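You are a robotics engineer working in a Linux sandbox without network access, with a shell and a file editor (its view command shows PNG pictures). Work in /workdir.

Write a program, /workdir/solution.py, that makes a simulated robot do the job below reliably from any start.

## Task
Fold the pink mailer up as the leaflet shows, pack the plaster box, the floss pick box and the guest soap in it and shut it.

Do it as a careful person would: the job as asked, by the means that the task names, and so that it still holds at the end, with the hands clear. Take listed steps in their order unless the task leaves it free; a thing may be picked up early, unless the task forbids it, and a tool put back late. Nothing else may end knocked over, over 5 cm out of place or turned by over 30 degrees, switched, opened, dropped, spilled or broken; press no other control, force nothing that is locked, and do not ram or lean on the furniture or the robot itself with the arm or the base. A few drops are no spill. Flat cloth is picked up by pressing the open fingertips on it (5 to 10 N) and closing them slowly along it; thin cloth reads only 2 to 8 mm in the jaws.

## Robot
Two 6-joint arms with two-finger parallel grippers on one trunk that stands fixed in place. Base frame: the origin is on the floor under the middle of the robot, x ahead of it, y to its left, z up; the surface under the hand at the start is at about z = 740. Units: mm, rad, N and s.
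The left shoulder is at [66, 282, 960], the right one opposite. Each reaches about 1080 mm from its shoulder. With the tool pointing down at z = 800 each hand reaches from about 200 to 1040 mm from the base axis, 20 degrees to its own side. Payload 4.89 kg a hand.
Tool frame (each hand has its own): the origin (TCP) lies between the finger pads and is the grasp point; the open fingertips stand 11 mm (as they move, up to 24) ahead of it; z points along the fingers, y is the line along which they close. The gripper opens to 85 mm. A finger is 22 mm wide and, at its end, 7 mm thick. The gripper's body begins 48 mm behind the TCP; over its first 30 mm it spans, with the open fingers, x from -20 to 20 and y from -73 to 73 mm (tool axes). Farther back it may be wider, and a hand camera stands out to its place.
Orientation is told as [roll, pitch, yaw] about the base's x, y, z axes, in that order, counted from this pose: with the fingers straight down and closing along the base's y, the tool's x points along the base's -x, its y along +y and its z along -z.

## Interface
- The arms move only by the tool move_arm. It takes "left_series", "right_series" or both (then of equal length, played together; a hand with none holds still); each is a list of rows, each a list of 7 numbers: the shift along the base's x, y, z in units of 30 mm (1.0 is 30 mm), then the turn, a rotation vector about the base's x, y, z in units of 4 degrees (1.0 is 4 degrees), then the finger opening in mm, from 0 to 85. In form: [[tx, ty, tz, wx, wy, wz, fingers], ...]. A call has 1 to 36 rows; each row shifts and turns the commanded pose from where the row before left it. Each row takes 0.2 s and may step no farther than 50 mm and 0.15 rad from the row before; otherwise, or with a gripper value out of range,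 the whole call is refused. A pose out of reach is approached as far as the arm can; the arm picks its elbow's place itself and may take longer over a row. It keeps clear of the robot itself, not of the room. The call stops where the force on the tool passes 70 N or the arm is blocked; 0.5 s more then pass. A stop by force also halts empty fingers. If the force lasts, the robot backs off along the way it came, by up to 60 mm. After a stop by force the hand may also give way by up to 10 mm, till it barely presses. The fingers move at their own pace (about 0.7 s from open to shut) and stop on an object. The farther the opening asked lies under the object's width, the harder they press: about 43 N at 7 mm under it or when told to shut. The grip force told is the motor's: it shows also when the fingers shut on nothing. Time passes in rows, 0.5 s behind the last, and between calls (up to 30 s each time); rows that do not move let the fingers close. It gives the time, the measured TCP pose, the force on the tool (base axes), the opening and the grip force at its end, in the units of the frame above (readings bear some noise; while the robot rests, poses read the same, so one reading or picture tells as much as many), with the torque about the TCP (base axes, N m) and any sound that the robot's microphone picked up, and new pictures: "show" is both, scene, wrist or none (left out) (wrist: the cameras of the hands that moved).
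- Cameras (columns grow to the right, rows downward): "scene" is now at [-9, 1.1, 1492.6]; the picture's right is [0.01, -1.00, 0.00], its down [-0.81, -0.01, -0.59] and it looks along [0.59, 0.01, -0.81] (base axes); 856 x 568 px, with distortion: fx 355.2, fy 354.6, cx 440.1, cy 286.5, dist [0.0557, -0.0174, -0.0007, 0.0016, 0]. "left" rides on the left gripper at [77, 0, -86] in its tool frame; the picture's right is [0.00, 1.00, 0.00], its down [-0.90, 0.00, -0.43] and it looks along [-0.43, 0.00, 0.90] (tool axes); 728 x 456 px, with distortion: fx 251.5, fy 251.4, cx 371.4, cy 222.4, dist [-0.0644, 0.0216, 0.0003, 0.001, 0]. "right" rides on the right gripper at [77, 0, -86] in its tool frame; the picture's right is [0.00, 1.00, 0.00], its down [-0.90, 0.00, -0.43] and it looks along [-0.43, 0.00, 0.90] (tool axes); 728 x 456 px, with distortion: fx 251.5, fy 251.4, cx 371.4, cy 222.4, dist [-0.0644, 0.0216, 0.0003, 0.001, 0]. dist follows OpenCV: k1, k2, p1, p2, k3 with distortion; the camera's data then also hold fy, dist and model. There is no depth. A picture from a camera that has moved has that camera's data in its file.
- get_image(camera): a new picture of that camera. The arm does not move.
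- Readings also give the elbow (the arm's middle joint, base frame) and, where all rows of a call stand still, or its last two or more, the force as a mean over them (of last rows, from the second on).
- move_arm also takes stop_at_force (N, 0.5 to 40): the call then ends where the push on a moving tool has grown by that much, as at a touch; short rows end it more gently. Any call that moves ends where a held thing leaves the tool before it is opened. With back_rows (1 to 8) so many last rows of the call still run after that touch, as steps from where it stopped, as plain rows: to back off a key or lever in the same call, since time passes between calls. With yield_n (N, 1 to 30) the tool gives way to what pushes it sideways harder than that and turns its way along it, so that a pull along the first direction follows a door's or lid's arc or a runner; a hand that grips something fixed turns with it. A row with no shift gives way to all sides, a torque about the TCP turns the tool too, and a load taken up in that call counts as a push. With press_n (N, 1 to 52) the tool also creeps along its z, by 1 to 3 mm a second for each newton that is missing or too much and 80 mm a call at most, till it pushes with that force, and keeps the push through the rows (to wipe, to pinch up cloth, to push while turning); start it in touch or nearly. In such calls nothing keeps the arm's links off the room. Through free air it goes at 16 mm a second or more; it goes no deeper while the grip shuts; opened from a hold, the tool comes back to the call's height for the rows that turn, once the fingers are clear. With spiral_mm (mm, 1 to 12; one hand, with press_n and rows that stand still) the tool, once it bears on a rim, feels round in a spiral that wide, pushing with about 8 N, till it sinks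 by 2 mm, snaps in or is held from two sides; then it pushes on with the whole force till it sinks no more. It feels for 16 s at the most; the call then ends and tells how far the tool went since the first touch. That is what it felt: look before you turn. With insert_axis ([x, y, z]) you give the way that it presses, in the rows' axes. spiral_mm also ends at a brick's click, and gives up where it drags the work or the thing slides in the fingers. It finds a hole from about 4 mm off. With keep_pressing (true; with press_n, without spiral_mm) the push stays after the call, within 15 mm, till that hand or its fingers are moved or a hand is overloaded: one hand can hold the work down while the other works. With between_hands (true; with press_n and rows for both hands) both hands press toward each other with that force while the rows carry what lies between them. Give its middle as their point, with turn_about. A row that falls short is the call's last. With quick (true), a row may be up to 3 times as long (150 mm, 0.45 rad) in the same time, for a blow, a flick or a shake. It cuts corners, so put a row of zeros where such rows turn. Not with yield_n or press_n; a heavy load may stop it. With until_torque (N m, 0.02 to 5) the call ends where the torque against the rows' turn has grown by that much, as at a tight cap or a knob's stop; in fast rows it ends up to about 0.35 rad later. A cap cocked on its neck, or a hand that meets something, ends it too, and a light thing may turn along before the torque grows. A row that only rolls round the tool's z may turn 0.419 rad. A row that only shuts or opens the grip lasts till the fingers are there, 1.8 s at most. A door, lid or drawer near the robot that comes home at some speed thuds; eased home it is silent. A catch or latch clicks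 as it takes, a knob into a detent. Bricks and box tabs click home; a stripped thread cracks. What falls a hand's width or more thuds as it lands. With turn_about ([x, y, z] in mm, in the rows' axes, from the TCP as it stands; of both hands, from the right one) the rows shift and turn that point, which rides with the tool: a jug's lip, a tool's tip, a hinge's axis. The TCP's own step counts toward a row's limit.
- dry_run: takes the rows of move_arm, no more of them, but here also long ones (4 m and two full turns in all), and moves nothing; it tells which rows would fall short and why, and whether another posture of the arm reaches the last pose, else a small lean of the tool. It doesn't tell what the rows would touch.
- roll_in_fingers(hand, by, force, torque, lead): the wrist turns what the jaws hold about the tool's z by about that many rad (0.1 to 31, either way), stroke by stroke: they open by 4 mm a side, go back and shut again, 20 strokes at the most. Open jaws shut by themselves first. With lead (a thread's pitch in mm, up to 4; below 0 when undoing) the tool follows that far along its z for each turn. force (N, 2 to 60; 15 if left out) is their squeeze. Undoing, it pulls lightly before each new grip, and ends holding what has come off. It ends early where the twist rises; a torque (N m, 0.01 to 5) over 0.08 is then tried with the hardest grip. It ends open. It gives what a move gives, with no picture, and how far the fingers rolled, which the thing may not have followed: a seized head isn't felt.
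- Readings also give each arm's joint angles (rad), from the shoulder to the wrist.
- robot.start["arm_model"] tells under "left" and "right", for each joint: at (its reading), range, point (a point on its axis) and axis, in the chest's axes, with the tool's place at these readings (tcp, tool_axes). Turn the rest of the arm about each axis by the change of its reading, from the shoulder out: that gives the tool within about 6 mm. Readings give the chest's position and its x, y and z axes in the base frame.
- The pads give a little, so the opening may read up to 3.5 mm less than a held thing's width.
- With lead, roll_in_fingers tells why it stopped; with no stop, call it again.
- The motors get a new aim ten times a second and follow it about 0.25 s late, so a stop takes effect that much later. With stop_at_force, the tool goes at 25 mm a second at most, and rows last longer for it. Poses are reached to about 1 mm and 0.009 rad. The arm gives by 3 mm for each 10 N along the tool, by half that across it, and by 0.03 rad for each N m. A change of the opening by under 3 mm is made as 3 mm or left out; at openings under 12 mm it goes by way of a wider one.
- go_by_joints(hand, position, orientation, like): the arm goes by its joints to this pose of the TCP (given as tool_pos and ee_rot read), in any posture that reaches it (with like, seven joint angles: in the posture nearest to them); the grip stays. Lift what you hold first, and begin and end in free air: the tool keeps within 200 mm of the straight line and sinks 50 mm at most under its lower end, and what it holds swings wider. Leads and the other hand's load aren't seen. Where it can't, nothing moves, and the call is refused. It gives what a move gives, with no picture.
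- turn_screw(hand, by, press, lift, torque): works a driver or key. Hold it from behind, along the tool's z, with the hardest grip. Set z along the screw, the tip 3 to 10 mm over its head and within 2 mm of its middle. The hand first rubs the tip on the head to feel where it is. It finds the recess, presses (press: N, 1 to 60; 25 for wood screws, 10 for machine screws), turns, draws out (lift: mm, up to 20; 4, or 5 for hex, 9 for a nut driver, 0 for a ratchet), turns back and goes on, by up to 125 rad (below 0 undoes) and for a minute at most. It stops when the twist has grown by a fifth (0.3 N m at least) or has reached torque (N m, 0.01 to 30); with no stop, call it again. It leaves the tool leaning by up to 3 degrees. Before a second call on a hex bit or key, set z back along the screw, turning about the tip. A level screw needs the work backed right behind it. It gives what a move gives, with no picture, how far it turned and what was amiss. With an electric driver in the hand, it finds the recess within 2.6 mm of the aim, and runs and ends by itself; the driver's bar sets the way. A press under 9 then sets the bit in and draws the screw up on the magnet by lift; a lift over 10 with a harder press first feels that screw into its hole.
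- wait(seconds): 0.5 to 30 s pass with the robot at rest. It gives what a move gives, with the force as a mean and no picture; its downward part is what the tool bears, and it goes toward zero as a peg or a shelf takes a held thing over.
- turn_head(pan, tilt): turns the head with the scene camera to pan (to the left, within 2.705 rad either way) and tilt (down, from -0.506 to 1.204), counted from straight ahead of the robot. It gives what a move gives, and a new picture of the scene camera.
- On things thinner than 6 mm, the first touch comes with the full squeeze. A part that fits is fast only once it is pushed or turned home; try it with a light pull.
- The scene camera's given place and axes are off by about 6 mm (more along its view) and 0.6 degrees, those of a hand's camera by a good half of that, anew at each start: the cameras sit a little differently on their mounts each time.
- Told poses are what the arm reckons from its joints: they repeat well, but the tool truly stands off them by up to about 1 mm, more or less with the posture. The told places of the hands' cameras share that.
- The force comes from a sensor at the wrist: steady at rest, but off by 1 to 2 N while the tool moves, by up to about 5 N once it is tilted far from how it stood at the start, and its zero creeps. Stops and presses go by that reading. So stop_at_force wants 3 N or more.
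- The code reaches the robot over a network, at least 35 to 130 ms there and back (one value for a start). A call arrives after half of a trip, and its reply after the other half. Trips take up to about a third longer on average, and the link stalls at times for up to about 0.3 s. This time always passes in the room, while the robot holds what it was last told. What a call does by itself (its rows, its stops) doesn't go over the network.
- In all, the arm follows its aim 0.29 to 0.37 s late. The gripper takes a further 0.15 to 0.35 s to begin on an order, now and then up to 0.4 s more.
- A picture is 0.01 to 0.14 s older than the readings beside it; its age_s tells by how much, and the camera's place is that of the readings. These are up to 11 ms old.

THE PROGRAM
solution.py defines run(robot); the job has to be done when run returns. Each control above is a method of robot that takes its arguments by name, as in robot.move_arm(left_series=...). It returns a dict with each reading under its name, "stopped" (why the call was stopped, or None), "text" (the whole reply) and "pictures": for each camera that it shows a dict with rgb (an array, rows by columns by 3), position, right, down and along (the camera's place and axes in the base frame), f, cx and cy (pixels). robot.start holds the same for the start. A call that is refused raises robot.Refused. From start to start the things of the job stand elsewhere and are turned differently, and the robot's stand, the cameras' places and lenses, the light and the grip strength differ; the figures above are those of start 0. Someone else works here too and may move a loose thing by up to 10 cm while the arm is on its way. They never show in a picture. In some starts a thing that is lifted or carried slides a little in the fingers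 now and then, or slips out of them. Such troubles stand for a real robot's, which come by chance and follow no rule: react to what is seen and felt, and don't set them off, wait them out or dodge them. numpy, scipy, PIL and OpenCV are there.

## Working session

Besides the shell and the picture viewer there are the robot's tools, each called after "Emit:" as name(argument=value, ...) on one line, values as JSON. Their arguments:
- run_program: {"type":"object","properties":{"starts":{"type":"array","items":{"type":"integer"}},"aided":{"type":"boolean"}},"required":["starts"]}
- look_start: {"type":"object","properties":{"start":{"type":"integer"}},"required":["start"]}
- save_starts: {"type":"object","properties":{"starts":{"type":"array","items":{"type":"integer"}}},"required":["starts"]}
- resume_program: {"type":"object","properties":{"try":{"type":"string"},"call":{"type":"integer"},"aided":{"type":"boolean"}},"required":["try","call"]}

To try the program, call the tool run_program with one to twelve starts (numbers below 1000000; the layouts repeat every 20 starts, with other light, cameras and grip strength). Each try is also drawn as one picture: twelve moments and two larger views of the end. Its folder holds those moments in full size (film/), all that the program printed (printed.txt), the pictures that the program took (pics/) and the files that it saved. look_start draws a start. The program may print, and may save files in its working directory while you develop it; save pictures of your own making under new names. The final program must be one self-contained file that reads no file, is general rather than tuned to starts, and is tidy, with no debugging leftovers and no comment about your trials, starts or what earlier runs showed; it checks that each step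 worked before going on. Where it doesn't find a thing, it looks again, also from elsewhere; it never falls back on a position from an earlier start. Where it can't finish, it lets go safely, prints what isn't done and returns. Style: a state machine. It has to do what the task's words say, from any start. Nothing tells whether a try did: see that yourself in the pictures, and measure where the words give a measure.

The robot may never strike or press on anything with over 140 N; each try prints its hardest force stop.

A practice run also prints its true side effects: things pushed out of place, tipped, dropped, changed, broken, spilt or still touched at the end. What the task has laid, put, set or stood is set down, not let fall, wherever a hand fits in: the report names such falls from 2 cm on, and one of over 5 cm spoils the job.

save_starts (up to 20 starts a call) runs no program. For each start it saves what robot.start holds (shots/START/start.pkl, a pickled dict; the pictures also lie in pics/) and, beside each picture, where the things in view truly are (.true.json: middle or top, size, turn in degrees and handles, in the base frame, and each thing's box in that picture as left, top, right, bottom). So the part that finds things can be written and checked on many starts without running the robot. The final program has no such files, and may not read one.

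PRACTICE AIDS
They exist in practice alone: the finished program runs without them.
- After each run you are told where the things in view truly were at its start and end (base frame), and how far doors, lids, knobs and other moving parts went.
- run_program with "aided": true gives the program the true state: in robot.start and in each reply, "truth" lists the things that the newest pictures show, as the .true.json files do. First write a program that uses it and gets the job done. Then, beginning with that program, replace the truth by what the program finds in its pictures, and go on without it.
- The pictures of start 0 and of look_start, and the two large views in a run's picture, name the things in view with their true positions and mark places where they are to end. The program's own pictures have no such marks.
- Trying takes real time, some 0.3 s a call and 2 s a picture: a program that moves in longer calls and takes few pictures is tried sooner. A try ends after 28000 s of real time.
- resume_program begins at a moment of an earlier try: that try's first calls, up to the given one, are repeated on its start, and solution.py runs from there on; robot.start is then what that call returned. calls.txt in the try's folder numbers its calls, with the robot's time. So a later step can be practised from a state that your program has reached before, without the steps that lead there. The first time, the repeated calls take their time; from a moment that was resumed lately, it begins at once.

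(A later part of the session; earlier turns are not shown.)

```bash
cd /workdir; awk '/^fold the left back ear/{p=1} p' runs/023_start31/verbose.txt | cut -c1-170; ls runs/023_start31/pics | tail -20 | grep png | tr '\n' ' '
```

```text
fold the left back ear in t=157
    103 t=160 m3  r[   1.1 -160.   103.6] e[ -0.1  -0.3 -16.2] F[ 0.2 -0.2 -0.8] o0.0/31  
    104 t=160 m1  r[   0.1 -170.   120.4] e[0.1 0.1 0.4] F[ 0.1 -0.5 -0.6] o0.0/31  
    105 t=166 m20  r[-61.3 -59.8  45.4] e[0.3 0.2 0.5] F[-0.8 -0.7  1.5] o2.9/37  
    106 t=167 m3 press,inser,keep_ r[-60.7 -59.8  45.3] e[1.  0.2 0.4] F[-4.4 -6.1 26. ] o2.9/37  
  #109 M481,247,2.4 front=91 723/52 0.5s  
    110 t=172 m22  l[38.1 59.1 20.3] e[-2.   0.7  0.3] F[-2.  -1.3  1.2] o0.0/34  
    111 t=174 m6  l[ -2.2 225.3  50.6] e[-2.3  0.4  0.6] F[-1.6 -2.7  1.6] o0.0/34  
  #114 M481,248,2.5 back=80 lbea=79 731/52 0.7s  
square the back t=174
    115 t=180 m19  l[63.8 69.6 53. ] e[-0.1  0.7  0.7] F[ 2.5 -0.7  4.3] o0.0/34  
    116 t=183 m13  l[ -1.3 225.6  50. ] e[-1.5  0.6 -0. ] F[-1.7 -2.   1.5] o0.0/33  
  #119 M481,248,2.6 back=90 717/37 0.4s  
fold the left front ear in t=183
    120 t=188 m22  l[-41.5  60.3  20.8] e[-1.4  1.9  0.7] F[-0.4  1.8  4.2] o0.0/34  
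    121 t=190 m6  l[ -1.8 226.3  50.4] e[-1.9  1.4  0.4] F[-1.9 -1.9  1.5] o0.0/34  
  #124 M483,247,1.4 back=88 lfea=84 724/30 0.6s  
lift the left lining t=190
    125 t=195 m16  l[ -1.5 272.3   4.1] e[-1.4  1.3  0.1] F[-0.1  0.2  0.7] o0.0/34  
    126 t=197 m13 stop_ l[ -1.7 271.9  -1. ] e[-1.6  0.9  4. ] F[-0.9 -0.3  0. ] o0.0/34 in row 11 (left hand): changed by as much as was asked 
    127 t=200 m10  l[ -1.9 264.1  -0.4] e[-0.2  0.7  0.1] F[-0.5  0.1 -0.4] o0.0/34  
    128 t=202 m4  l[ -1.9 262.7  -0.4] e[-0.1  2.7  0.1] F[-0.5  6.5 -0.4] o0.0/34  
    129 t=203 m3  l[ -1.1 262.1  -0.2] e[0.6 3.8 0.3] F[-0.7 10.2  0.4] o0.0/33  
    130 t=206 m15  l[ -1.1 228.4  63.3] e[0.6 2.4 1.5] F[0.3 4.2 3.3] o0.0/34  
    131 t=208 m6  l[ -0.5 271.6 119.8] e[-0.4  0.6 -0.2] F[-0.7 -0.2  0.3] o0.0/34  
  #134 M483,248,1.5 lli=14 741/20 0.4s  
roll the left wall t=208
    135 t=213 m19  l[-18.2 138.4 118.9] e[-0.1  0.9 -0.4] F[-0.7  1.2  1.5] o49.5/0  
    136 t=223 m22  l[-15.7  96.9  30.4] e[ 2.2  1.6 10.9] F[-2.2  3.6 33.5] o42.9/13  
    137 t=228 m11  l[ 19.7 220.9 169.5] e[-0.2  0.9 -0.5] F[-1.4 -1.4  0.9] o0.0/34  
  #140 M485,244,1.6 lwa=74 lli=31 631/205 630/207 616/215 632/211 630/215 632/212 641/217 6.8s UNSEEN 
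    141 t=236 m2  l[-20.5 260.6 239.9] e[-0.5  0.5 -0. ] F[-1.1 -1.1  1.6] o0.0/34  
  #144 M484,245,1.6 front=92 back=82 lid=2 flap=27 lbea=15 lfea=25 lwa=74 lli=31 rbea=-20 rfea=-8 655/179 655/179 682/176 655/179 682/176 655/179 682/176 12.3s  
  FAILED
lift the left lining t=236
roll the left wall (again 1) t=236
    145 t=251 m5  r[-63.5 -57.2 109.5] e[ -0.7  -0.6 -17.5] F[0.7 0.1 0. ] o50.4/0  
    146 t=253 m11  r[ -20.1 -199.6  120.6] e[-0.1  0.3  0.5] F[-0.2 -0.5 -0.3] o50.4/0  
end t=253
143_right.png 152_scene.png 153_left.png 154_right.png 159_scene.png 160_left.png 161_right.png 163_scene.png 164_left.png 165_right.png 
```

```bash
cd /workdir && for d in runs/023_*; do echo "== $d $(grep -E 'UNSEEN|again|leant|passed|False|None|blocked|short' $d/log.txt | cut -c1-60 | tr '\n' ';')"; awk '/^square the back/{p=1} /^lock the left/{p=0} p' $d/verbose.txt | grep -E "back=|m22" | sed 's/.*back=/back=/; s/ [0-9]*\/[0-9]* [0-9.]*s//; s/  */ /g' | tr '\n' ';'; echo; done
```

```text
== runs/023_start30 lock the right wall (again 1) t=294;
back=91 ; 114 t=185 m22 l[-38. 60.1 19.5] e[ 2. 1.7 -0.5] F[-0.1 -0.6 0.9] o0.0/18 ;back=88 lfea=86 ; 130 t=216 m22 l[-18.6 94.7 17.2] e[-0.6 -0.8 -0. ] F[ 0.5 -3.4 2.4] o9.2/22 ;
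== runs/023_start31   #140 M485,244,1.6 lwa=74 lli=31 631/205 630/207 616/215 63;roll the left wall (again 1) t=236;
back=90 ; 120 t=188 m22 l[-41.5 60.3 20.8] e[-1.4 1.9 0.7] F[-0.4 1.8 4.2] o0.0/34 ;back=88 lfea=84 ; 136 t=223 m22 l[-15.7 96.9 30.4] e[ 2.2 1.6 10.9] F[-2.2 3.6 33.5] o42.9/13 ;back=82 lid=2 flap=27 lbea=15 lfea=25 lwa=74 lli=31 rbea=-20 rfea=-8 655/179 655/179 682/176 655/179 682/176 655/179 ;
== runs/023_start33 
back=91 ; 120 t=192 m22 l[-40.7 60.1 20.7] e[-0.6 1.6 0.7] F[4.8 5.4 1.2] o0.0/20 ;back=88 lfea=85 ; 136 t=222 m22 l[-17. 93.5 19.7] e[ 0.9 -2. 2.5] F[ 0.3 -6.5 7. ] o9.2/26 ;
== runs/023_start35   #14 scene plast None;lock the right wall (again 1) t=265;  #168 right plast None;
back=88 ; 95 t=164 m22 l[-39.5 58.4 19.6] e[ 0.6 -0. -0.5] F[ 1.3 0.9 -0.2] o0.0/18 ;back=85 lfea=85 ; 110 t=193 m22 l[-18.1 92.6 20.4] e[-0.4 -2.9 3.2] F[ 0.2 -10.2 9. ] o9.2/22 ;
== runs/023_start36 lift the flap (again 1) t=47;lift the front if it lies handy (again 1) t=85;lock the right wall (again 1) t=326;
back=88 ; 131 t=220 m22 l[-40.2 59.6 20. ] e[-0.1 1. 0.1] F[1. 0.9 4.1] o0.0/34 ;back=85 lfea=84 ; 147 t=252 m22 l[-17.4 93.7 18.2] e[ 0.5 -1.8 0.9] F[-0.5 -7.9 6.4] o9.2/43 ;
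== runs/023_start37 
back=90 ; 114 t=186 m22 l[-40.4 60.2 21.4] e[-0.5 1.8 1.5] F[3.5 5.1 3. ] o0.0/19 ;back=89 lfea=85 ; 129 t=216 m22 l[-18.8 94.3 16.4] e[-0.8 -1.2 -0.9] F[-0. -5.8 1.2] o9.2/23 ;
== runs/023_start38 lock the right wall (again 1) t=283;
back=91 ; 95 t=175 m22 l[-39.3 58.6 20.8] e[0.8 0.1 0.9] F[2.2 4.5 1.5] o0.0/18 ;back=88 lfea=84 ; 110 t=205 m22 l[-17.8 94.4 21.3] e[ 0. -1.1 4.1] F[-1.7 -6.8 14.1] o9.2/32 ;
== runs/023_start42 
back=91 ; 92 t=166 m22 l[-39.1 58.3 20.6] e[ 1. -0.2 0.6] F[3.3 2.1 1.9] o0.0/21 ;back=88 lfea=84 ; 107 t=196 m22 l[-17.2 93.9 20.1] e[ 0.9 -1.6 2.8] F[-1. -4.1 10.4] o9.3/35 ;
== runs/023_start43 lock the right wall (again 1) t=306;
back=89 ; 120 t=198 m22 l[-40.2 59.7 21.1] e[-0.1 1.3 1. ] F[1. 6. 1.6] o0.0/17 ;back=87 lfea=85 ; 136 t=230 m22 l[-17.1 93.3 20.2] e[ 0.7 -2.1 3. ] F[ 0.3 -9.3 8.7] o9.2/21 ;
== runs/023_start45 
back=90 ; 109 t=186 m22 l[-39.6 60. 20.1] e[0.4 1.5 0.1] F[ 1.4 -1.4 2.7] o0.0/21 ;back=87 lfea=85 ; 124 t=215 m22 l[-16.6 93.8 19.6] e[ 1.4 -1.6 2.4] F[-2.5 -4.9 13.3] o9.3/26 ;
== runs/023_start48 
back=90 ; 113 t=200 m22 l[-40.5 59.3 19.4] e[-0.4 0.9 -0.7] F[3.4 6. 1.4] o0.0/20 ;back=87 lfea=85 ; 129 t=231 m22 l[-17.4 94.5 18.2] e[ 0.7 -1. 1. ] F[ 1.6 -1. -0.8] o9.2/25 in row 19 (left hand): the held thing left the tool ;
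== runs/023_start500 
back=89 ; 90 t=165 m22 l[-41.4 60.1 21.5] e[-1.4 1.7 1.5] F[ 3.3 2. -0.4] o0.0/11 ;back=87 lfea=85 ; 105 t=195 m22 l[-17.5 94.6 16.5] e[ 0.4 -0.9 -0.8] F[ 0.1 -5.4 0.8] o9.2/22 ;
```

```bash
cd /workdir; ls; wc -l src/*; cat src/h_job.py
```

```text
dev
pics
runs
shots
solution.py
src
start0
   65 src/a_head.py
   74 src/b_model.py
  307 src/c_sight.py
   80 src/d_room.py
  108 src/e_arms.py
   84 src/f_track.py
  138 src/g_ways.py
  617 src/h_job.py
 1473 total


# ---------------------------------------------------------------- the job

# name: colour and size, in the order of the stack
GOODS = {'plaster box': ('blue', vec(90, 50, 17)), 'floss pick box': ('green', vec(85, 48, 17)),
         'guest soap': ('yellow', vec(75, 46, 18))}
TRAY_FLOOR, GRASP_HEIGHT, CARRY_HEIGHT, PACKING_LEAN = 4, 4, 44, -7
LOOKOUTS = ((560, -230, 260), (640, -430, 260), (480, -60, 260), (420, -330, 260), (680, -100, 300))
PINNED = 'pinned'
MOST_TRIES = 6


class Job:
    """The steps of the job. Each gives whether it was seen or felt to have worked."""

    def __init__(self, robot):
        self.robot, self.arms = robot, Arms(robot)
        self.mailer = Mailer(self.arms)
        self.overview = self.room = self.carried = None
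        self.holding, self.goods, self.packed = {}, {}, []
        self.attempt = 0

    # -------- moving and holding

    def go(self, hand, *way, restarts=1, **options):
        poses = [self.mailer.pose(*part) if isinstance(part, Place) else part for part in way]
        return self.arms.move({hand: poses}, restarts, **options)

    def by(self, hand, shift, step=48):
        """The hand's present aim, shifted along the mailer's axes."""
        return Pose(self.arms.aim[hand].position + self.mailer.axes() @ shift, step=step)

    def withdraw(self, hand, *way):
        """Go to a place in the open, and make sure there that the aim is where the hand is."""
        self.go(hand, *way)
        self.arms.trail[hand] = []
        if np.linalg.norm(self.arms.measured(hand).position - self.arms.aim[hand].position) > 2.5:
            self.arms.sync(hand)

    def release(self, hand):
        if self.holding.get(hand) == PINNED:
            del self.holding[hand]
            aim = self.arms.aim[hand]
            self.withdraw(hand, self.by(hand, 25 * Z), Pose(aim.position + 25 * Z - 150 * aim.axes[:, 2]))
            self.arms.sync(hand)
        elif hand in self.holding:
            way = HOLDS[self.holding.pop(hand)].way
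            loosen = [Pose(opening=way[0].opening), STAY, STAY] if way[0].opening > way[-1].opening else []
            self.withdraw(hand, *loosen, self.by(hand, Z * (120 - self.mailer.local(self.arms.tip(hand))[2])))
            self.arms.sync(hand)
            self.withdraw(hand, *[place for place in way[::-1] if place.tip[2] > 100])

    def retire(self, hand):
        """Let go of the mailer and go to the hand's place of rest."""
        self.release(hand)
        if np.linalg.norm(self.mailer.pose(*rest(hand)).position - self.arms.aim[hand].position) > 25:
            self.withdraw(hand, rest(hand))

    def hold(self, name):
        """See to it that the mailer is held down in this way."""
        hand, force, way, leeway = HOLDS[name]
        for _ in range(4):
            astray = np.linalg.norm((self.mailer.local(self.arms.tip(hand)) - way[-1].tip)[:2])
            if self.holding.get(hand) == name and astray < leeway:
                if hand in self.arms.pressing or not self.arms.press(hand, force):
                    return
            else:
                self.release(hand)
                self.go(hand, *way)
                self.holding[hand], self.arms.trail[hand] = name, []
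                self.arms.press(hand, force)
                self.look({'front': 90} if name == 'front' else ())
        raise Trouble('the mailer cannot be held down')

    def on_card(self, hand, spot, height=0, back=0):
        """The pose with the shut fingers at this height above a spot of flat card, and drawn back from there."""
        tip = self.mailer.point(vec(*spot[:2], height))
        axes = within_reach(hand, tip, [attitude(0, lean, 35 * SIDE[hand]) for lean in range(26)])
        return Pose(tip + Z * half_finger(axes, Z) - axes[:, 2] * (tip_ahead(0) + back), axes, 0)

    def pin(self):
        """See to it that each hand presses lightly on its side wall, which lies flat."""
        spots = {hand: vec(0, 150 * side) for hand, side in SIDE.items()}
        for _ in range(4):
            if all(self.holding.get(hand) == PINNED and
                   (np.abs(self.mailer.local(self.arms.tip(hand))[:2] - spots[hand]) < (40, 28)).all() for hand in HANDS):
                return
            for hand in HANDS:
                self.release(hand)
            self.arms.move({hand: [self.on_card(hand, spots[hand], *step) for step in ((28, 150), (28, 0), (8, 0))]
                            for hand in HANDS})
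            self.holding = dict.fromkeys(HANDS, PINNED)
            self.arms.move(dict.fromkeys(HANDS, [STAY] * 5), press_n=10, insert_axis=[0, 0, -1])
            self.look()
        raise Trouble('the mailer cannot be held down')

    def look(self, expected=()):
        """Look at the mailer; if it doesn't show well, look again with the free hands elsewhere."""
        if not self.mailer.look(expected):
            for hand in HANDS:
                if hand not in self.holding and not (hand == RIGHT and self.carried):
                    self.withdraw(hand, shifted(rest(hand), -40, 40 * SIDE[hand], 70))
            if not self.mailer.look({name: self.mailer[name] for name in PANELS if name in self.mailer.loose}):
                raise Trouble('the mailer is not to be seen')

    # -------- finding the blank and making room

    def find_blank(self):
        if self.overview:
            self.arms.move({hand: [Pose(vec(560, 480 * side, 1060), DOWN)] for hand, side in SIDE.items()})
            self.arms.call('turn_head', pan=(0.1, 0.4, -0.3)[self.attempt % 3], tilt=0.95)
            self.overview = self.mailer.picture('scene')
        else:
            self.overview = Picture('scene', self.robot.start['pictures']['scene'], self.mailer.mount)
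            self.overview.learn_table(self.mailer.point(np.zeros(3)))
        state, match = TopView(self.overview, TABLE_GUESS).find_blank()
        if match < 0.6:
            return False
        self.mailer.state = state
        return True

    def measure_blank(self):
        """Look at the blank from several sides and feel its height. That also calibrates the cameras."""
        mailer, pictures = self.mailer, [self.overview]
        centre = vec(max(mailer['x'], 460), np.clip(mailer['y'], 50, 300), mailer['z'])
        for yaw, lean, height in ((75, 15, 210), (-75, 15, 190), (0, 0, 260)):
            self.arms.move({hand: [Pose(centre + (0, 175 * side, height), attitude(yaw * side, 0, lean * side), 0)]
                            for hand, side in SIDE.items()})
            pictures += [mailer.picture(hand) for hand in HANDS]
        doubt = {'x': 15, 'y': 15, 'yaw': 4}
        mailer.state = fit_mailer(pictures, mailer.state, {**doubt, 'z': 8}, (25, 16, 9, 4, 2.5), True)[0]
        votes = [picture.votes(panel_frames(mailer.state)) for picture in pictures]
        if any(wrong > 0.3 * right + 10 for right, wrong in votes) or sum(votes)[0] < 500:
            mailer.mount.update({camera: np.zeros(6) for camera in CAMERAS})
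            return False
        surveyed = mailer.state
        self.pin()
        height = np.mean([self.arms.tip(hand)[2] - half_finger(self.arms.aim[hand].axes, Z) for hand in HANDS])
        surveyed = fit_mailer(pictures, {**surveyed, 'z': height}, doubt, (4, 2.5), True)[0]
        mailer.state['z'] = height
        self.room = Room(TopView(self.overview, height), surveyed)
        self.goods = {name: self.spot(self.overview, name) for name in GOODS}
        return True

    def suits(self, need, slack=0):
        here = vec(self.mailer['x'], self.mailer['y'])
        return abs(wrapped(self.mailer['yaw'])) < 4 + slack / 3 and self.room.margin(need, here[None])[0] > -slack

    def slide(self, site, force):
        """Slide the mailer to the site: with a hand on each flat side wall, or by the left one if it stands."""
        mailer, standing = self.mailer, self.mailer['left wall'] == 90
        if standing:
            self.hold('left wall')
            self.retire(RIGHT)
        else:
            self.pin()
        start = vec(mailer['x'], mailer['y'], wrapped(mailer['yaw']))
        spots = {hand: mailer.local(self.arms.tip(hand)) for hand in self.holding}
        ways = {hand: [] for hand in spots}
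        for goal in self.room.route(mailer.state, site):
            count = int(max(np.linalg.norm((goal - start)[:2]) / 12, abs(goal - start)[2] / 2.5)) + 1
            for x, y, yaw in np.linspace(start, goal, count + 1)[1:]:
                mailer.state.update(x=x, y=y, yaw=yaw)
                for hand, way in ways.items():
                    way.append(mailer.pose(*HOLDS['left wall'].way[-1]) if standing else self.on_card(hand, spots[hand]))
            start = goal
        self.arms.move(ways, press_n=force, insert_axis=[0, 0, -1])
        self.look()

    def make_room(self, *needs, slack=0):
        """Slide the mailer to where the first of these needs is met, unless it is met already."""
        mailer = self.mailer
        if not self.suits(needs[0], slack):
            site = self.room.best_site(needs)
            for force in range(12, 27, 2):
                self.slide(site, force)
                astray = np.linalg.norm(site - (mailer['x'], mailer['y']))
                if self.suits(needs[0], -3) or (astray < 8 + slack and abs(wrapped(mailer['yaw'])) < 4):
                    break
            else:
                raise Trouble('the mailer does not slide')
        for hand in HANDS:
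            if self.holding.get(hand) == PINNED:
                self.release(hand)

    # -------- raising the front and the back

    def lift(self, hand, hinge, out, length, push, to):
        """Push on the free edge of a flat panel and carry it up by friction. It gives whether it came along."""
        arms, outward = self.arms, self.mailer.axes() @ out
        start = hinge + out * (length + half_finger(DOWN, out) + 6)
        self.go(hand, *(Place(start + Z * height, DOWN) for height in (110, 14, 4)))
        self.go(hand, self.by(hand, -9 * Z, 0.7), stop_at_force=4)
        ground, bias = arms.aim[hand].position[2], arms.force(hand) @ outward
        self.go(hand, self.by(hand, 0.7 * Z), STAY, self.by(hand, 0.7 * Z - 4 * out, 4),
                self.by(hand, 0.5 * Z - 8.5 * out, 1.5), STAY, STAY, restarts=0)
        for _ in range(6):
            force, rise = arms.force(hand) @ outward - bias, arms.measured(hand).position[2] - ground
            if force > push - 2 or rise > 2.2:
                break
            advance = 3.5 if force < 2.5 else min((push - force) / 2.3, 4)
            sink = (rise - 0.5) * (1 + min(advance * 2.3 / max(force, 3), 1)) if rise > 0.9 else 0
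            self.go(hand, self.by(hand, -advance * out - sink * Z, 2), STAY, STAY, restarts=0)
        preload = (arms.measured(hand).position - arms.aim[hand].position) @ outward
        pivot = arms.aim[hand].position + outward * (preload - length)
        angles = np.arange(3, to + 1, 4)
        radii = length - np.interp(angles, [24, 50], [preload, min(preload, 3.5)])
        self.go(hand, *(Pose(pivot + (outward * cos(angle) + Z * sin(angle)) * radius)
                        for angle, radius in zip(angles, radii)), STAY, restarts=0)
        carried = arms.force(hand) @ outward - bias > 1.8
        self.go(hand, self.by(hand, 8 * out, 3), self.by(hand, 40 * out), Place(start + Z * 120, DOWN))
        return carried

    def lift_flap(self):
        if self.mailer['flap'] < 15:
            self.make_room('flap', 'front', 'fold', slack=4 * self.attempt)
            self.hold('floor')
            carried = self.lift(LEFT, vec(258, -35, 0), X, 71, min(13 + 2 * self.attempt, 19), 60)
            self.withdraw(LEFT, Place(vec(150, 200, 150), attitude(0, 0, 25)))
            self.look({'flap': 27 if carried else 0})
        return self.mailer['flap'] >= 15

    def lift_front(self, only_if_handy=False):
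        if self.mailer['front'] < 12:
            if only_if_handy and not self.suits('front'):
                return True
            self.make_room('front', 'fold', slack=4 * self.attempt)
            self.hold('floor')
            self.go(LEFT, Place(vec(-60, 170, 130), DOWN))
            carried = self.lift(LEFT, vec(-61.5, -35, 0), -X, 77.5, min(19.5 + self.attempt, 22), 52)
            self.withdraw(LEFT, Place(vec(-60, 170, 130), DOWN), rest(LEFT))
            self.look({'front': 20 if carried else 0})
        return self.mailer['front'] >= 12

    def raise_back(self):
        """Take the flap from below and swing the back, the lid and the flap up as one."""
        def behind(angle):
            return behind_panel(vec(61.5, -60, MID_CARD), X, np.interp(angle, [7, 30], [257, 260]), DOWN, angle,
                                np.interp(angle, [7, 30, 150], [26, 30, 18]))

        if self.mailer['back'] < 35:
            self.make_room('flap', 'front', 'fold', slack=12)
            self.hold('flat wall')
            self.go(LEFT, *(Place(vec(*tip), DOWN) for tip in ((346, -60, 120), (346, -60, 40), (345, -60, 6))),
                    *map(behind, (7, 9, 12, 16, 21, 27, *range(34, 131, 8), 136)), STAY)
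            self.withdraw(LEFT, *map(behind, range(126, 65, -11)), Place(vec(230, 0, 260), DOWN),
                          Place(vec(210, 230, 230), DOWN), rest(LEFT))
            self.look({'back': 52, 'flap': self.mailer['flap']})
            self.mailer.loose.add('lid')
        return self.mailer['back'] >= 35

    def fold_back(self):
        """Fold the back so far over that it springs back to upright."""
        def behind(angle):
            axes = attitude(-90, np.interp(angle, [70, 130], [45, 20]))
            return behind_panel(vec(61.5, 0, MID_CARD), X, 62, axes, angle, 0, step=20)

        if self.mailer['back'] < 82:
            self.make_room('fold', slack=4 * self.attempt)
            self.hold('flat wall')
            if self.mailer['back'] < 30:
                return False
            beyond = self.mailer.rim('lid', 'flap')[:, 0].max() + 40
            self.go(LEFT, Place(vec(beyond - 30, 230, 220), attitude(-45, 10)), Place(vec(beyond, 130, 215), attitude(-65, 12)),
                    Place(vec(beyond, 0, 200), attitude(-90, 15)), Place(vec(beyond - 36, 0, 110), attitude(-90, 40)),
                    *map(behind, np.linspace(min(45, self.mailer['back'] - 6), 135, 10)),
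                    *map(behind, np.linspace(141, min(158 + 3 * self.attempt, 166), 6)), STAY)
            self.arms.call('wait', seconds=7 + 2 * self.attempt)
            self.withdraw(LEFT, *map(behind, (150, 142, 125, 105, 85, 70)), Place(vec(170, 90, 130), attitude(-90, 30)),
                          Place(vec(130, 230, 170), attitude(-60, 10)), rest(LEFT))
            self.look({'back': 90, 'left back ear': -20, 'right back ear': -20})
        return self.mailer['back'] >= 82
< truncated lines 292-344 >
...s), behind(76)]
            self.go(LEFT, *way, behind(94 + 8 * self.attempt), STAY, STAY)
            self.withdraw(LEFT, *way[::-1])
            self.look({'back': 90})
        return self.mailer['back'] >= 85

    def lift_lining(self, hand):
        side, name = SIDE[hand], hand + ' lining'
        if self.mailer[name] < 11:
            self.hold_for_side(hand)
            carried = self.lift(hand, vec(0, 178.5 * side, 0), side * Y, 79.5, min(11 + 2 * self.attempt, 17), 56)
            self.look({name: 18 if carried else 0})
        return self.mailer[name] >= 11

    def roll_wall(self, hand):
        """Swing a side wall up by its lining, roll the lining over the ears and pinch the two together."""
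        side = SIDE[hand]
        ridge = vec(-18, 95.5 * side, 78.5)

        def behind(angle):
            axes = attitude(0, 0, side * np.interp(angle, [9, 69], [35, 0]))
            return behind_panel(vec(-18, 98.5 * side, MID_CARD), side * Y, 156, axes, angle,
                                np.interp(angle, [9, 16, 60, 88], [15, 24, 26, 38]), np.interp(angle, [50, 82], [0, 50]))

        def rolling(angle):
            return round_crease(ridge, -Z, -side * Y, DOWN, np.interp(angle, [70, 180], [38, 62]), angle, 4.5, 0, 50)

        if self.mailer[hand + ' wall'] > 25:
            raise Trouble(f'the {hand} wall stands half raised')
        self.hold_for_side(hand)
        self.arms.clicks = 0
        self.go(hand, Place(vec(0, 280 * side, 110), DOWN), Place(vec(-9, 285 * side, 45), attitude(0, 0, 20 * side)),
                Place(vec(-18, 278 * side, 8), attitude(0, 0, 35 * side)),
                *map(behind, (9, 12, 16, 21, 27, *range(34, 83, 8), 88)))
        self.go(hand, *map(rolling, (*range(15, 91, 12), *range(96, 170, 8))), Place(ridge - 61 * Z, DOWN, 14),
                *[Place(ridge - 61 * Z, DOWN)] * 4)
        if 6.5 < self.arms.measured(hand).opening < 13:
            self.holding[hand], self.arms.trail[hand] = hand + ' wall', []
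            self.mailer.fasten({hand + ' wall': 90, hand + ' ridge': 90, hand + ' lining': 90,
                                hand + ' back ear': 90, hand + ' front ear': 90})
            return True
        self.withdraw(hand, Pose(opening=50), STAY, STAY, self.by(hand, 170 * Z), rest(hand))
        self.look({hand + ' wall': 10, hand + ' lining': 30})
        return False

    def lock_wall(self, hand):
        """Ease the pinch and press on the ridge with the palm until the tabs click into the floor."""
        arms, pinch = self.arms, HOLDS[hand + ' wall'].way[-1]
        if self.attempt:
            self.go(hand, Pose(opening=40), STAY, STAY, self.by(hand, 25 * Z))
            arms.sync(hand)
            self.look()
            self.go(hand, *[pinch] * 4)
        position = np.r_[arms.measured(hand).position[:2], arms.aim[hand].position[2]]
        self.go(hand, Pose(position, opening=(9.2, 9, 9.6)[self.attempt % 3]), *[STAY] * 4)
        for _ in range(5):
            if not arms.press(hand, 52, 4):
                arms.call('wait', seconds=2)
                break
        if arms.clicks < (TABS if self.attempt < 2 else 1):
            return False
        self.release(hand)
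        self.mailer.state['front'] = 90
        self.look()
        return True

    # -------- packing

    def spot(self, picture, name, guess=None):
        """A good's foot and yaw, or None. It is sought where it was, and then in the whole picture."""
        colour, size = GOODS[name]
        height = self.mailer['z'] + TRAY_FLOOR
        for thorough in ([False] if guess else []) + [True]:
            middle = TopView(picture, height + size[2]).find_patch(colour) if thorough else guess[0][:2]
            if middle is not None:
                foot, yaw, match = fit_block(picture, size, vec(*middle, height), 20)
                if match > 0.7:
                    return foot, yaw
        return None

    def search_good(self, name):
        """Look for a good from one place after another."""
        for x, y, height in LOOKOUTS:
            below = vec(x, y, self.mailer['z'])
            self.withdraw(RIGHT, self.by(RIGHT, Z * max(below[2] + 200 - self.arms.tip(RIGHT)[2], 0)),
                          Pose(below + Z * height, DOWN))
            for camera in (RIGHT, 'scene'):
                found = self.spot(self.mailer.picture(camera, below), name)
                if found:
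                    return found
        return None

    def grasp(self, name, height, opening):
        """The pose above a good's foot. It leans out as far as a place near the arm's own axis asks."""
        foot, yaw = self.goods[name]
        present = np.degrees(np.arctan2(*-self.arms.aim[RIGHT].axes[1::-1, 0]))
        middle = np.clip(present, -15, 30)
        yaw = middle + wrapped(yaw - middle, 180)
        axes = within_reach(RIGHT, foot, [turn(Z, yaw) @ attitude(0, lean) for lean in range(PACKING_LEAN, 19)])
        return Pose(foot + Z * height - axes[:, 2] * tip_ahead(GOODS[name][1][1]), axes, opening)

    def pick(self, name):
        if name in self.packed:
            return True
        arms, width = self.arms, GOODS[name][1][1]
        self.release(RIGHT)
        self.make_room('fold', slack=40)
        self.retire(LEFT)
        self.goods[name] = self.goods[name] or self.search_good(name)
        if not self.goods[name]:
            raise Trouble(f'the {name} is not to be seen')
        for height in (120, 38, 38, 38):
            self.withdraw(RIGHT, self.grasp(name, height, width + 18))
            before = self.goods[name]
            self.goods[name] = now = self.spot(self.mailer.picture(RIGHT, before[0]), name, before)
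            if not now:
                return False
            if height < 100 and np.linalg.norm(now[0] - before[0]) < 6 and abs(wrapped(now[1] - before[1], 180)) < 6:
                break
        down = self.grasp(name, GRASP_HEIGHT, width + 18)
        if not self.go(RIGHT, self.grasp(name, 28, width + 18), down._replace(step=5), stop_at_force=6):
            squeeze = min(3 + 0.5 * self.attempt, 4.5)
            self.go(RIGHT, *(Pose(opening=width - squeeze + 3.3 * left) for left in (3, 2, 1, 0)), STAY)
            if self.gripping() and not self.go(RIGHT, self.by(RIGHT, CARRY_HEIGHT * Z, 15), restarts=0) and self.gripping():
                self.carried = name
                return True
        self.withdraw(RIGHT, Pose(opening=width + 18), STAY, self.by(RIGHT, 80 * Z))
        return False

    def gripping(self):
        return self.arms.reading['right_finger_force'] > 2.8

    def shows_in_box(self, name):
        """Whether the right hand, above the box, sees this good's colour in it."""
        picture = self.mailer.picture(RIGHT)
        rim = np.array([self.mailer.point(vec(u, v, 60)) for u in range(-55, 56, 3) for v in range(-85, 86, 3)])
        return 9 * sample(picture.coloured(GOODS[name][0]), picture.project(rim)).sum() > 300

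    def place(self, name):
        """Carry a good over the right wall and set it down on the stack."""
        if name in self.packed:
            return True
        size, axes = GOODS[name][1], attitude(0, PACKING_LEAN)
        tilt = np.degrees(np.arcsin(self.arms.aim[RIGHT].axes[2, 0])) - PACKING_LEAN
        height = CARD + sum(GOODS[other][1][2] for other in self.packed) + GRASP_HEIGHT + size[0] / 2 * abs(sin(tilt))

        def at(u, v, w, step=35):
            return self.mailer.pose(vec(u, v, w), axes, size[1], step=step)._replace(opening=None)

        def carry(*way, **options):
            return not self.go(RIGHT, *way, restarts=0, **options) and self.gripping()

        if carry(at(-10, -250, TRAY_FLOOR + GRASP_HEIGHT + CARRY_HEIGHT)):
            self.look()
            if carry(at(-10, -200, 105), at(-8, 0, 105), STAY) and carry(at(3, 0, height + 22, 5), stop_at_force=7):
                carry(at(3, 0, height + 7, 4), at(3, 0, height - 8, 1.2), stop_at_force=4)
        self.carried = self.goods[name] = None
        _, v, w = self.mailer.local(self.arms.tip(RIGHT))
        self.withdraw(RIGHT, Pose(opening=size[1] + 14), STAY, self.by(RIGHT, vec(-10, 0, 125 - w), 30))
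        if v > -200:
            self.go(RIGHT, at(-10, 0, 125))
            if self.shows_in_box(name):
                self.packed.append(name)
            self.withdraw(RIGHT, at(-20, -200, 150, 48))
        return name in self.packed

    # -------- shutting

    def hold_ridge(self, hand):
        self.hold(hand + ' ridge')
        self.release(LEFT if hand == RIGHT else RIGHT)

    def fold_flap(self):
        if self.mailer['flap'] < 40:
            self.make_room('fold', slack=30)
        self.hold_ridge(LEFT)
        start, beyond = max(self.mailer['flap'], 30), min(132 + 5 * self.attempt, 145)
        self.go(RIGHT, Place(vec(-40, -170, 200), DOWN, 45), Place(vec(-30, -140, 300), attitude(-40), 45),
                over_flap(start, 50, 60), over_flap(start, 50, 2), over_flap(start), STAY, STAY,
                *map(over_flap, np.arange(start + 8, 95, 8)), *map(over_flap, np.linspace(102, beyond, 5)), STAY)
        self.withdraw(RIGHT, *map(over_flap, (110, 90, 70)), over_flap(60, 14, 40),
                      Place(vec(0, -160, 290), attitude(-90, 0, -15), 60), beside_lid(RIGHT))
        self.look({'flap': 70})
        return self.mailer['flap'] >= 52

    def fold_wing(self, hand):
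        side, name = SIDE[hand], hand + ' wing'

        def folding(angle, radius=48):
            crease = vec(61.5, 87 * side, 122)
            return round_crease(crease, -side * Y, -X, attitude(90 * side, 0, 72 * side), radius, angle, MID_CARD, 8, 60)

        self.hold_ridge(LEFT if hand == RIGHT else RIGHT)
        self.go(hand, beside_lid(hand), shifted(folding(-25, 50), 0, 60 * side, 15), folding(-25, 50),
                *map(folding, range(-12, 80, 13)), *map(folding, np.linspace(92, 174, 7)), *[STAY] * (1 + 10 * self.attempt))
        self.withdraw(hand, folding(140), folding(115, 45), folding(95, 42), shifted(folding(95, 42), 0, 85 * side, 30),
                      beside_lid(hand))
        self.look({name: 90})
        return self.mailer[name] >= 75

    def shut_lid(self):
        """Swing the lid down with the flap held in, so that it passes inside the front, and press it home."""
        self.hold_ridge(RIGHT)
        lid, tucked = np.clip(self.mailer['lid'], 0, 45), 114 + 2 * self.attempt
        flap = np.clip(self.mailer['flap'] - 8, 45, 80)
        self.go(LEFT, beside_lid(LEFT), Place(vec(0, 165, 300), attitude(90), 60), astride_lid(lid, flap, 52, 50),
                *(astride_lid(lid, angle, np.interp(angle, [70, 110], [52, 47])) for angle in np.linspace(flap, tucked, 6)),
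                STAY, *(astride_lid(angle, tucked) for angle in (*np.arange(lid + 6, 49, 6), 52, 56, 60, 63)), STAY)
        self.go(LEFT, *off_flap(astride_lid(63, tucked)), STAY, *map(on_lid, (68, 72, 77, 82, 86, 89)), STAY,
                shifted(on_lid(89), 0, 0, -8)._replace(step=2), STAY, STAY, STAY)
        self.withdraw(LEFT, self.by(LEFT, 20 * Z, 8), self.by(LEFT, 110 * Z), Place(vec(-60, 200, 190), attitude(90, 0, 25), 85))
        for hand in HANDS:
            self.retire(hand)
        self.arms.call('wait', seconds=2)
        self.look({'lid': 90, 'flap': 89})
        return self.mailer['lid'] >= 84

    def let_go(self):
        """Set down what is carried and take both hands off the mailer."""
        if self.carried:
            self.go(RIGHT, self.by(RIGHT, -110 * Z, 3), stop_at_force=4)
            self.go(RIGHT, Pose(opening=70), STAY, STAY, self.by(RIGHT, 120 * Z))
        for hand in HANDS:
            self.release(hand)


# ---------------------------------------------------------------- the state machine

# A state that works leads to the one below it; one that fails is tried again, or leads back.
State = namedtuple('State', 'step arguments back', defaults=((), None))
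STATES = {
    'find the blank': State(Job.find_blank),
    'measure the blank': State(Job.measure_blank, back='find the blank'),
    'lift the flap': State(Job.lift_flap),
    'lift the front if it lies handy': State(Job.lift_front, (True,)),
    'raise the back': State(Job.raise_back, back='lift the flap'),
    'lift the front': State(Job.lift_front),
    'fold the back up': State(Job.fold_back, back='raise the back'),
    'fold the front up': State(Job.fold_front, back='lift the front'),
    'fold the left back ear in': State(Job.fold_ear, (LEFT, 'back')),
    'square the back': State(Job.square_back),
    'fold the left front ear in': State(Job.fold_ear, (LEFT, 'front')),
    'lift the left lining': State(Job.lift_lining, (LEFT,)),
    'roll the left wall': State(Job.roll_wall, (LEFT,), 'lift the left lining'),
    'lock the left wall': State(Job.lock_wall, (LEFT,)),
    'fold the right back ear in': State(Job.fold_ear, (RIGHT, 'back')),
    'fold the right front ear in': State(Job.fold_ear, (RIGHT, 'front')),
    'lift the right lining': State(Job.lift_lining, (RIGHT,)),
    'roll the right wall': State(Job.roll_wall, (RIGHT,), 'lift the right lining'),
    'lock the right wall': State(Job.lock_wall, (RIGHT,)),
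    'pick the plaster box': State(Job.pick, ('plaster box',)),
    'pack the plaster box': State(Job.place, ('plaster box',), 'pick the plaster box'),
    'pick the floss pick box': State(Job.pick, ('floss pick box',)),
    'pack the floss pick box': State(Job.place, ('floss pick box',), 'pick the floss pick box'),
    'pick the guest soap': State(Job.pick, ('guest soap',)),
    'pack the guest soap': State(Job.place, ('guest soap',), 'pick the guest soap'),
    'fold the flap': State(Job.fold_flap),
    'fold the right wing': State(Job.fold_wing, (RIGHT,)),
    'fold the left wing': State(Job.fold_wing, (LEFT,)),
    'shut the lid': State(Job.shut_lid)}


def enter(job, name):
    """Run one state. If a hand runs into something, it backs out and the state has failed."""
    try:
        return STATES[name].step(job, *STATES[name].arguments)
    except Stalled as stall:
        job.arms.back_out(stall.args)
        job.look({crease: job.mailer[crease] for crease in PANELS if crease in job.mailer.loose})
        return False


def run(robot):
    job, names, failures, index = Job(robot), list(STATES), Counter(), 0
    try:
        while index < len(names):
            name, back = names[index], STATES[names[index]].back
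            job.attempt = failures[name]
            if enter(job, name):
                index += 1
                continue
            failures[name] += 1
            if failures[name] == MOST_TRIES:
                raise Trouble(f'it failed {MOST_TRIES} times to {name}')
            index = names.index(back or name)
        print('The mailer is folded, packed and shut.')
    except (Trouble, Stalled, robot.Refused) as trouble:
        try:
            job.let_go()
        except (Stalled, robot.Refused):
            print('A hand could not be taken clear.')
        print(f'Stopped: {trouble}. Not done: {", ".join(names[index:])}.')
```

```bash
cd /workdir; ls runs/023_start31; ls runs/023_start31/pics | grep -v json | tail -30
```

```text
calls.txt
film
film.png
log.txt
looks.pkl
pics
printed.txt
solution.py
verbose.txt
101_scene.png
102_left.png
103_right.png
110_scene.png
111_left.png
112_right.png
118_scene.png
119_left.png
120_right.png
126_scene.png
127_left.png
128_right.png
131_scene.png
132_left.png
133_right.png
136_scene.png
137_left.png
138_right.png
141_scene.png
142_left.png
143_right.png
152_scene.png
153_left.png
154_right.png
159_scene.png
160_left.png
161_right.png
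163_scene.png
164_left.png
165_right.png
```

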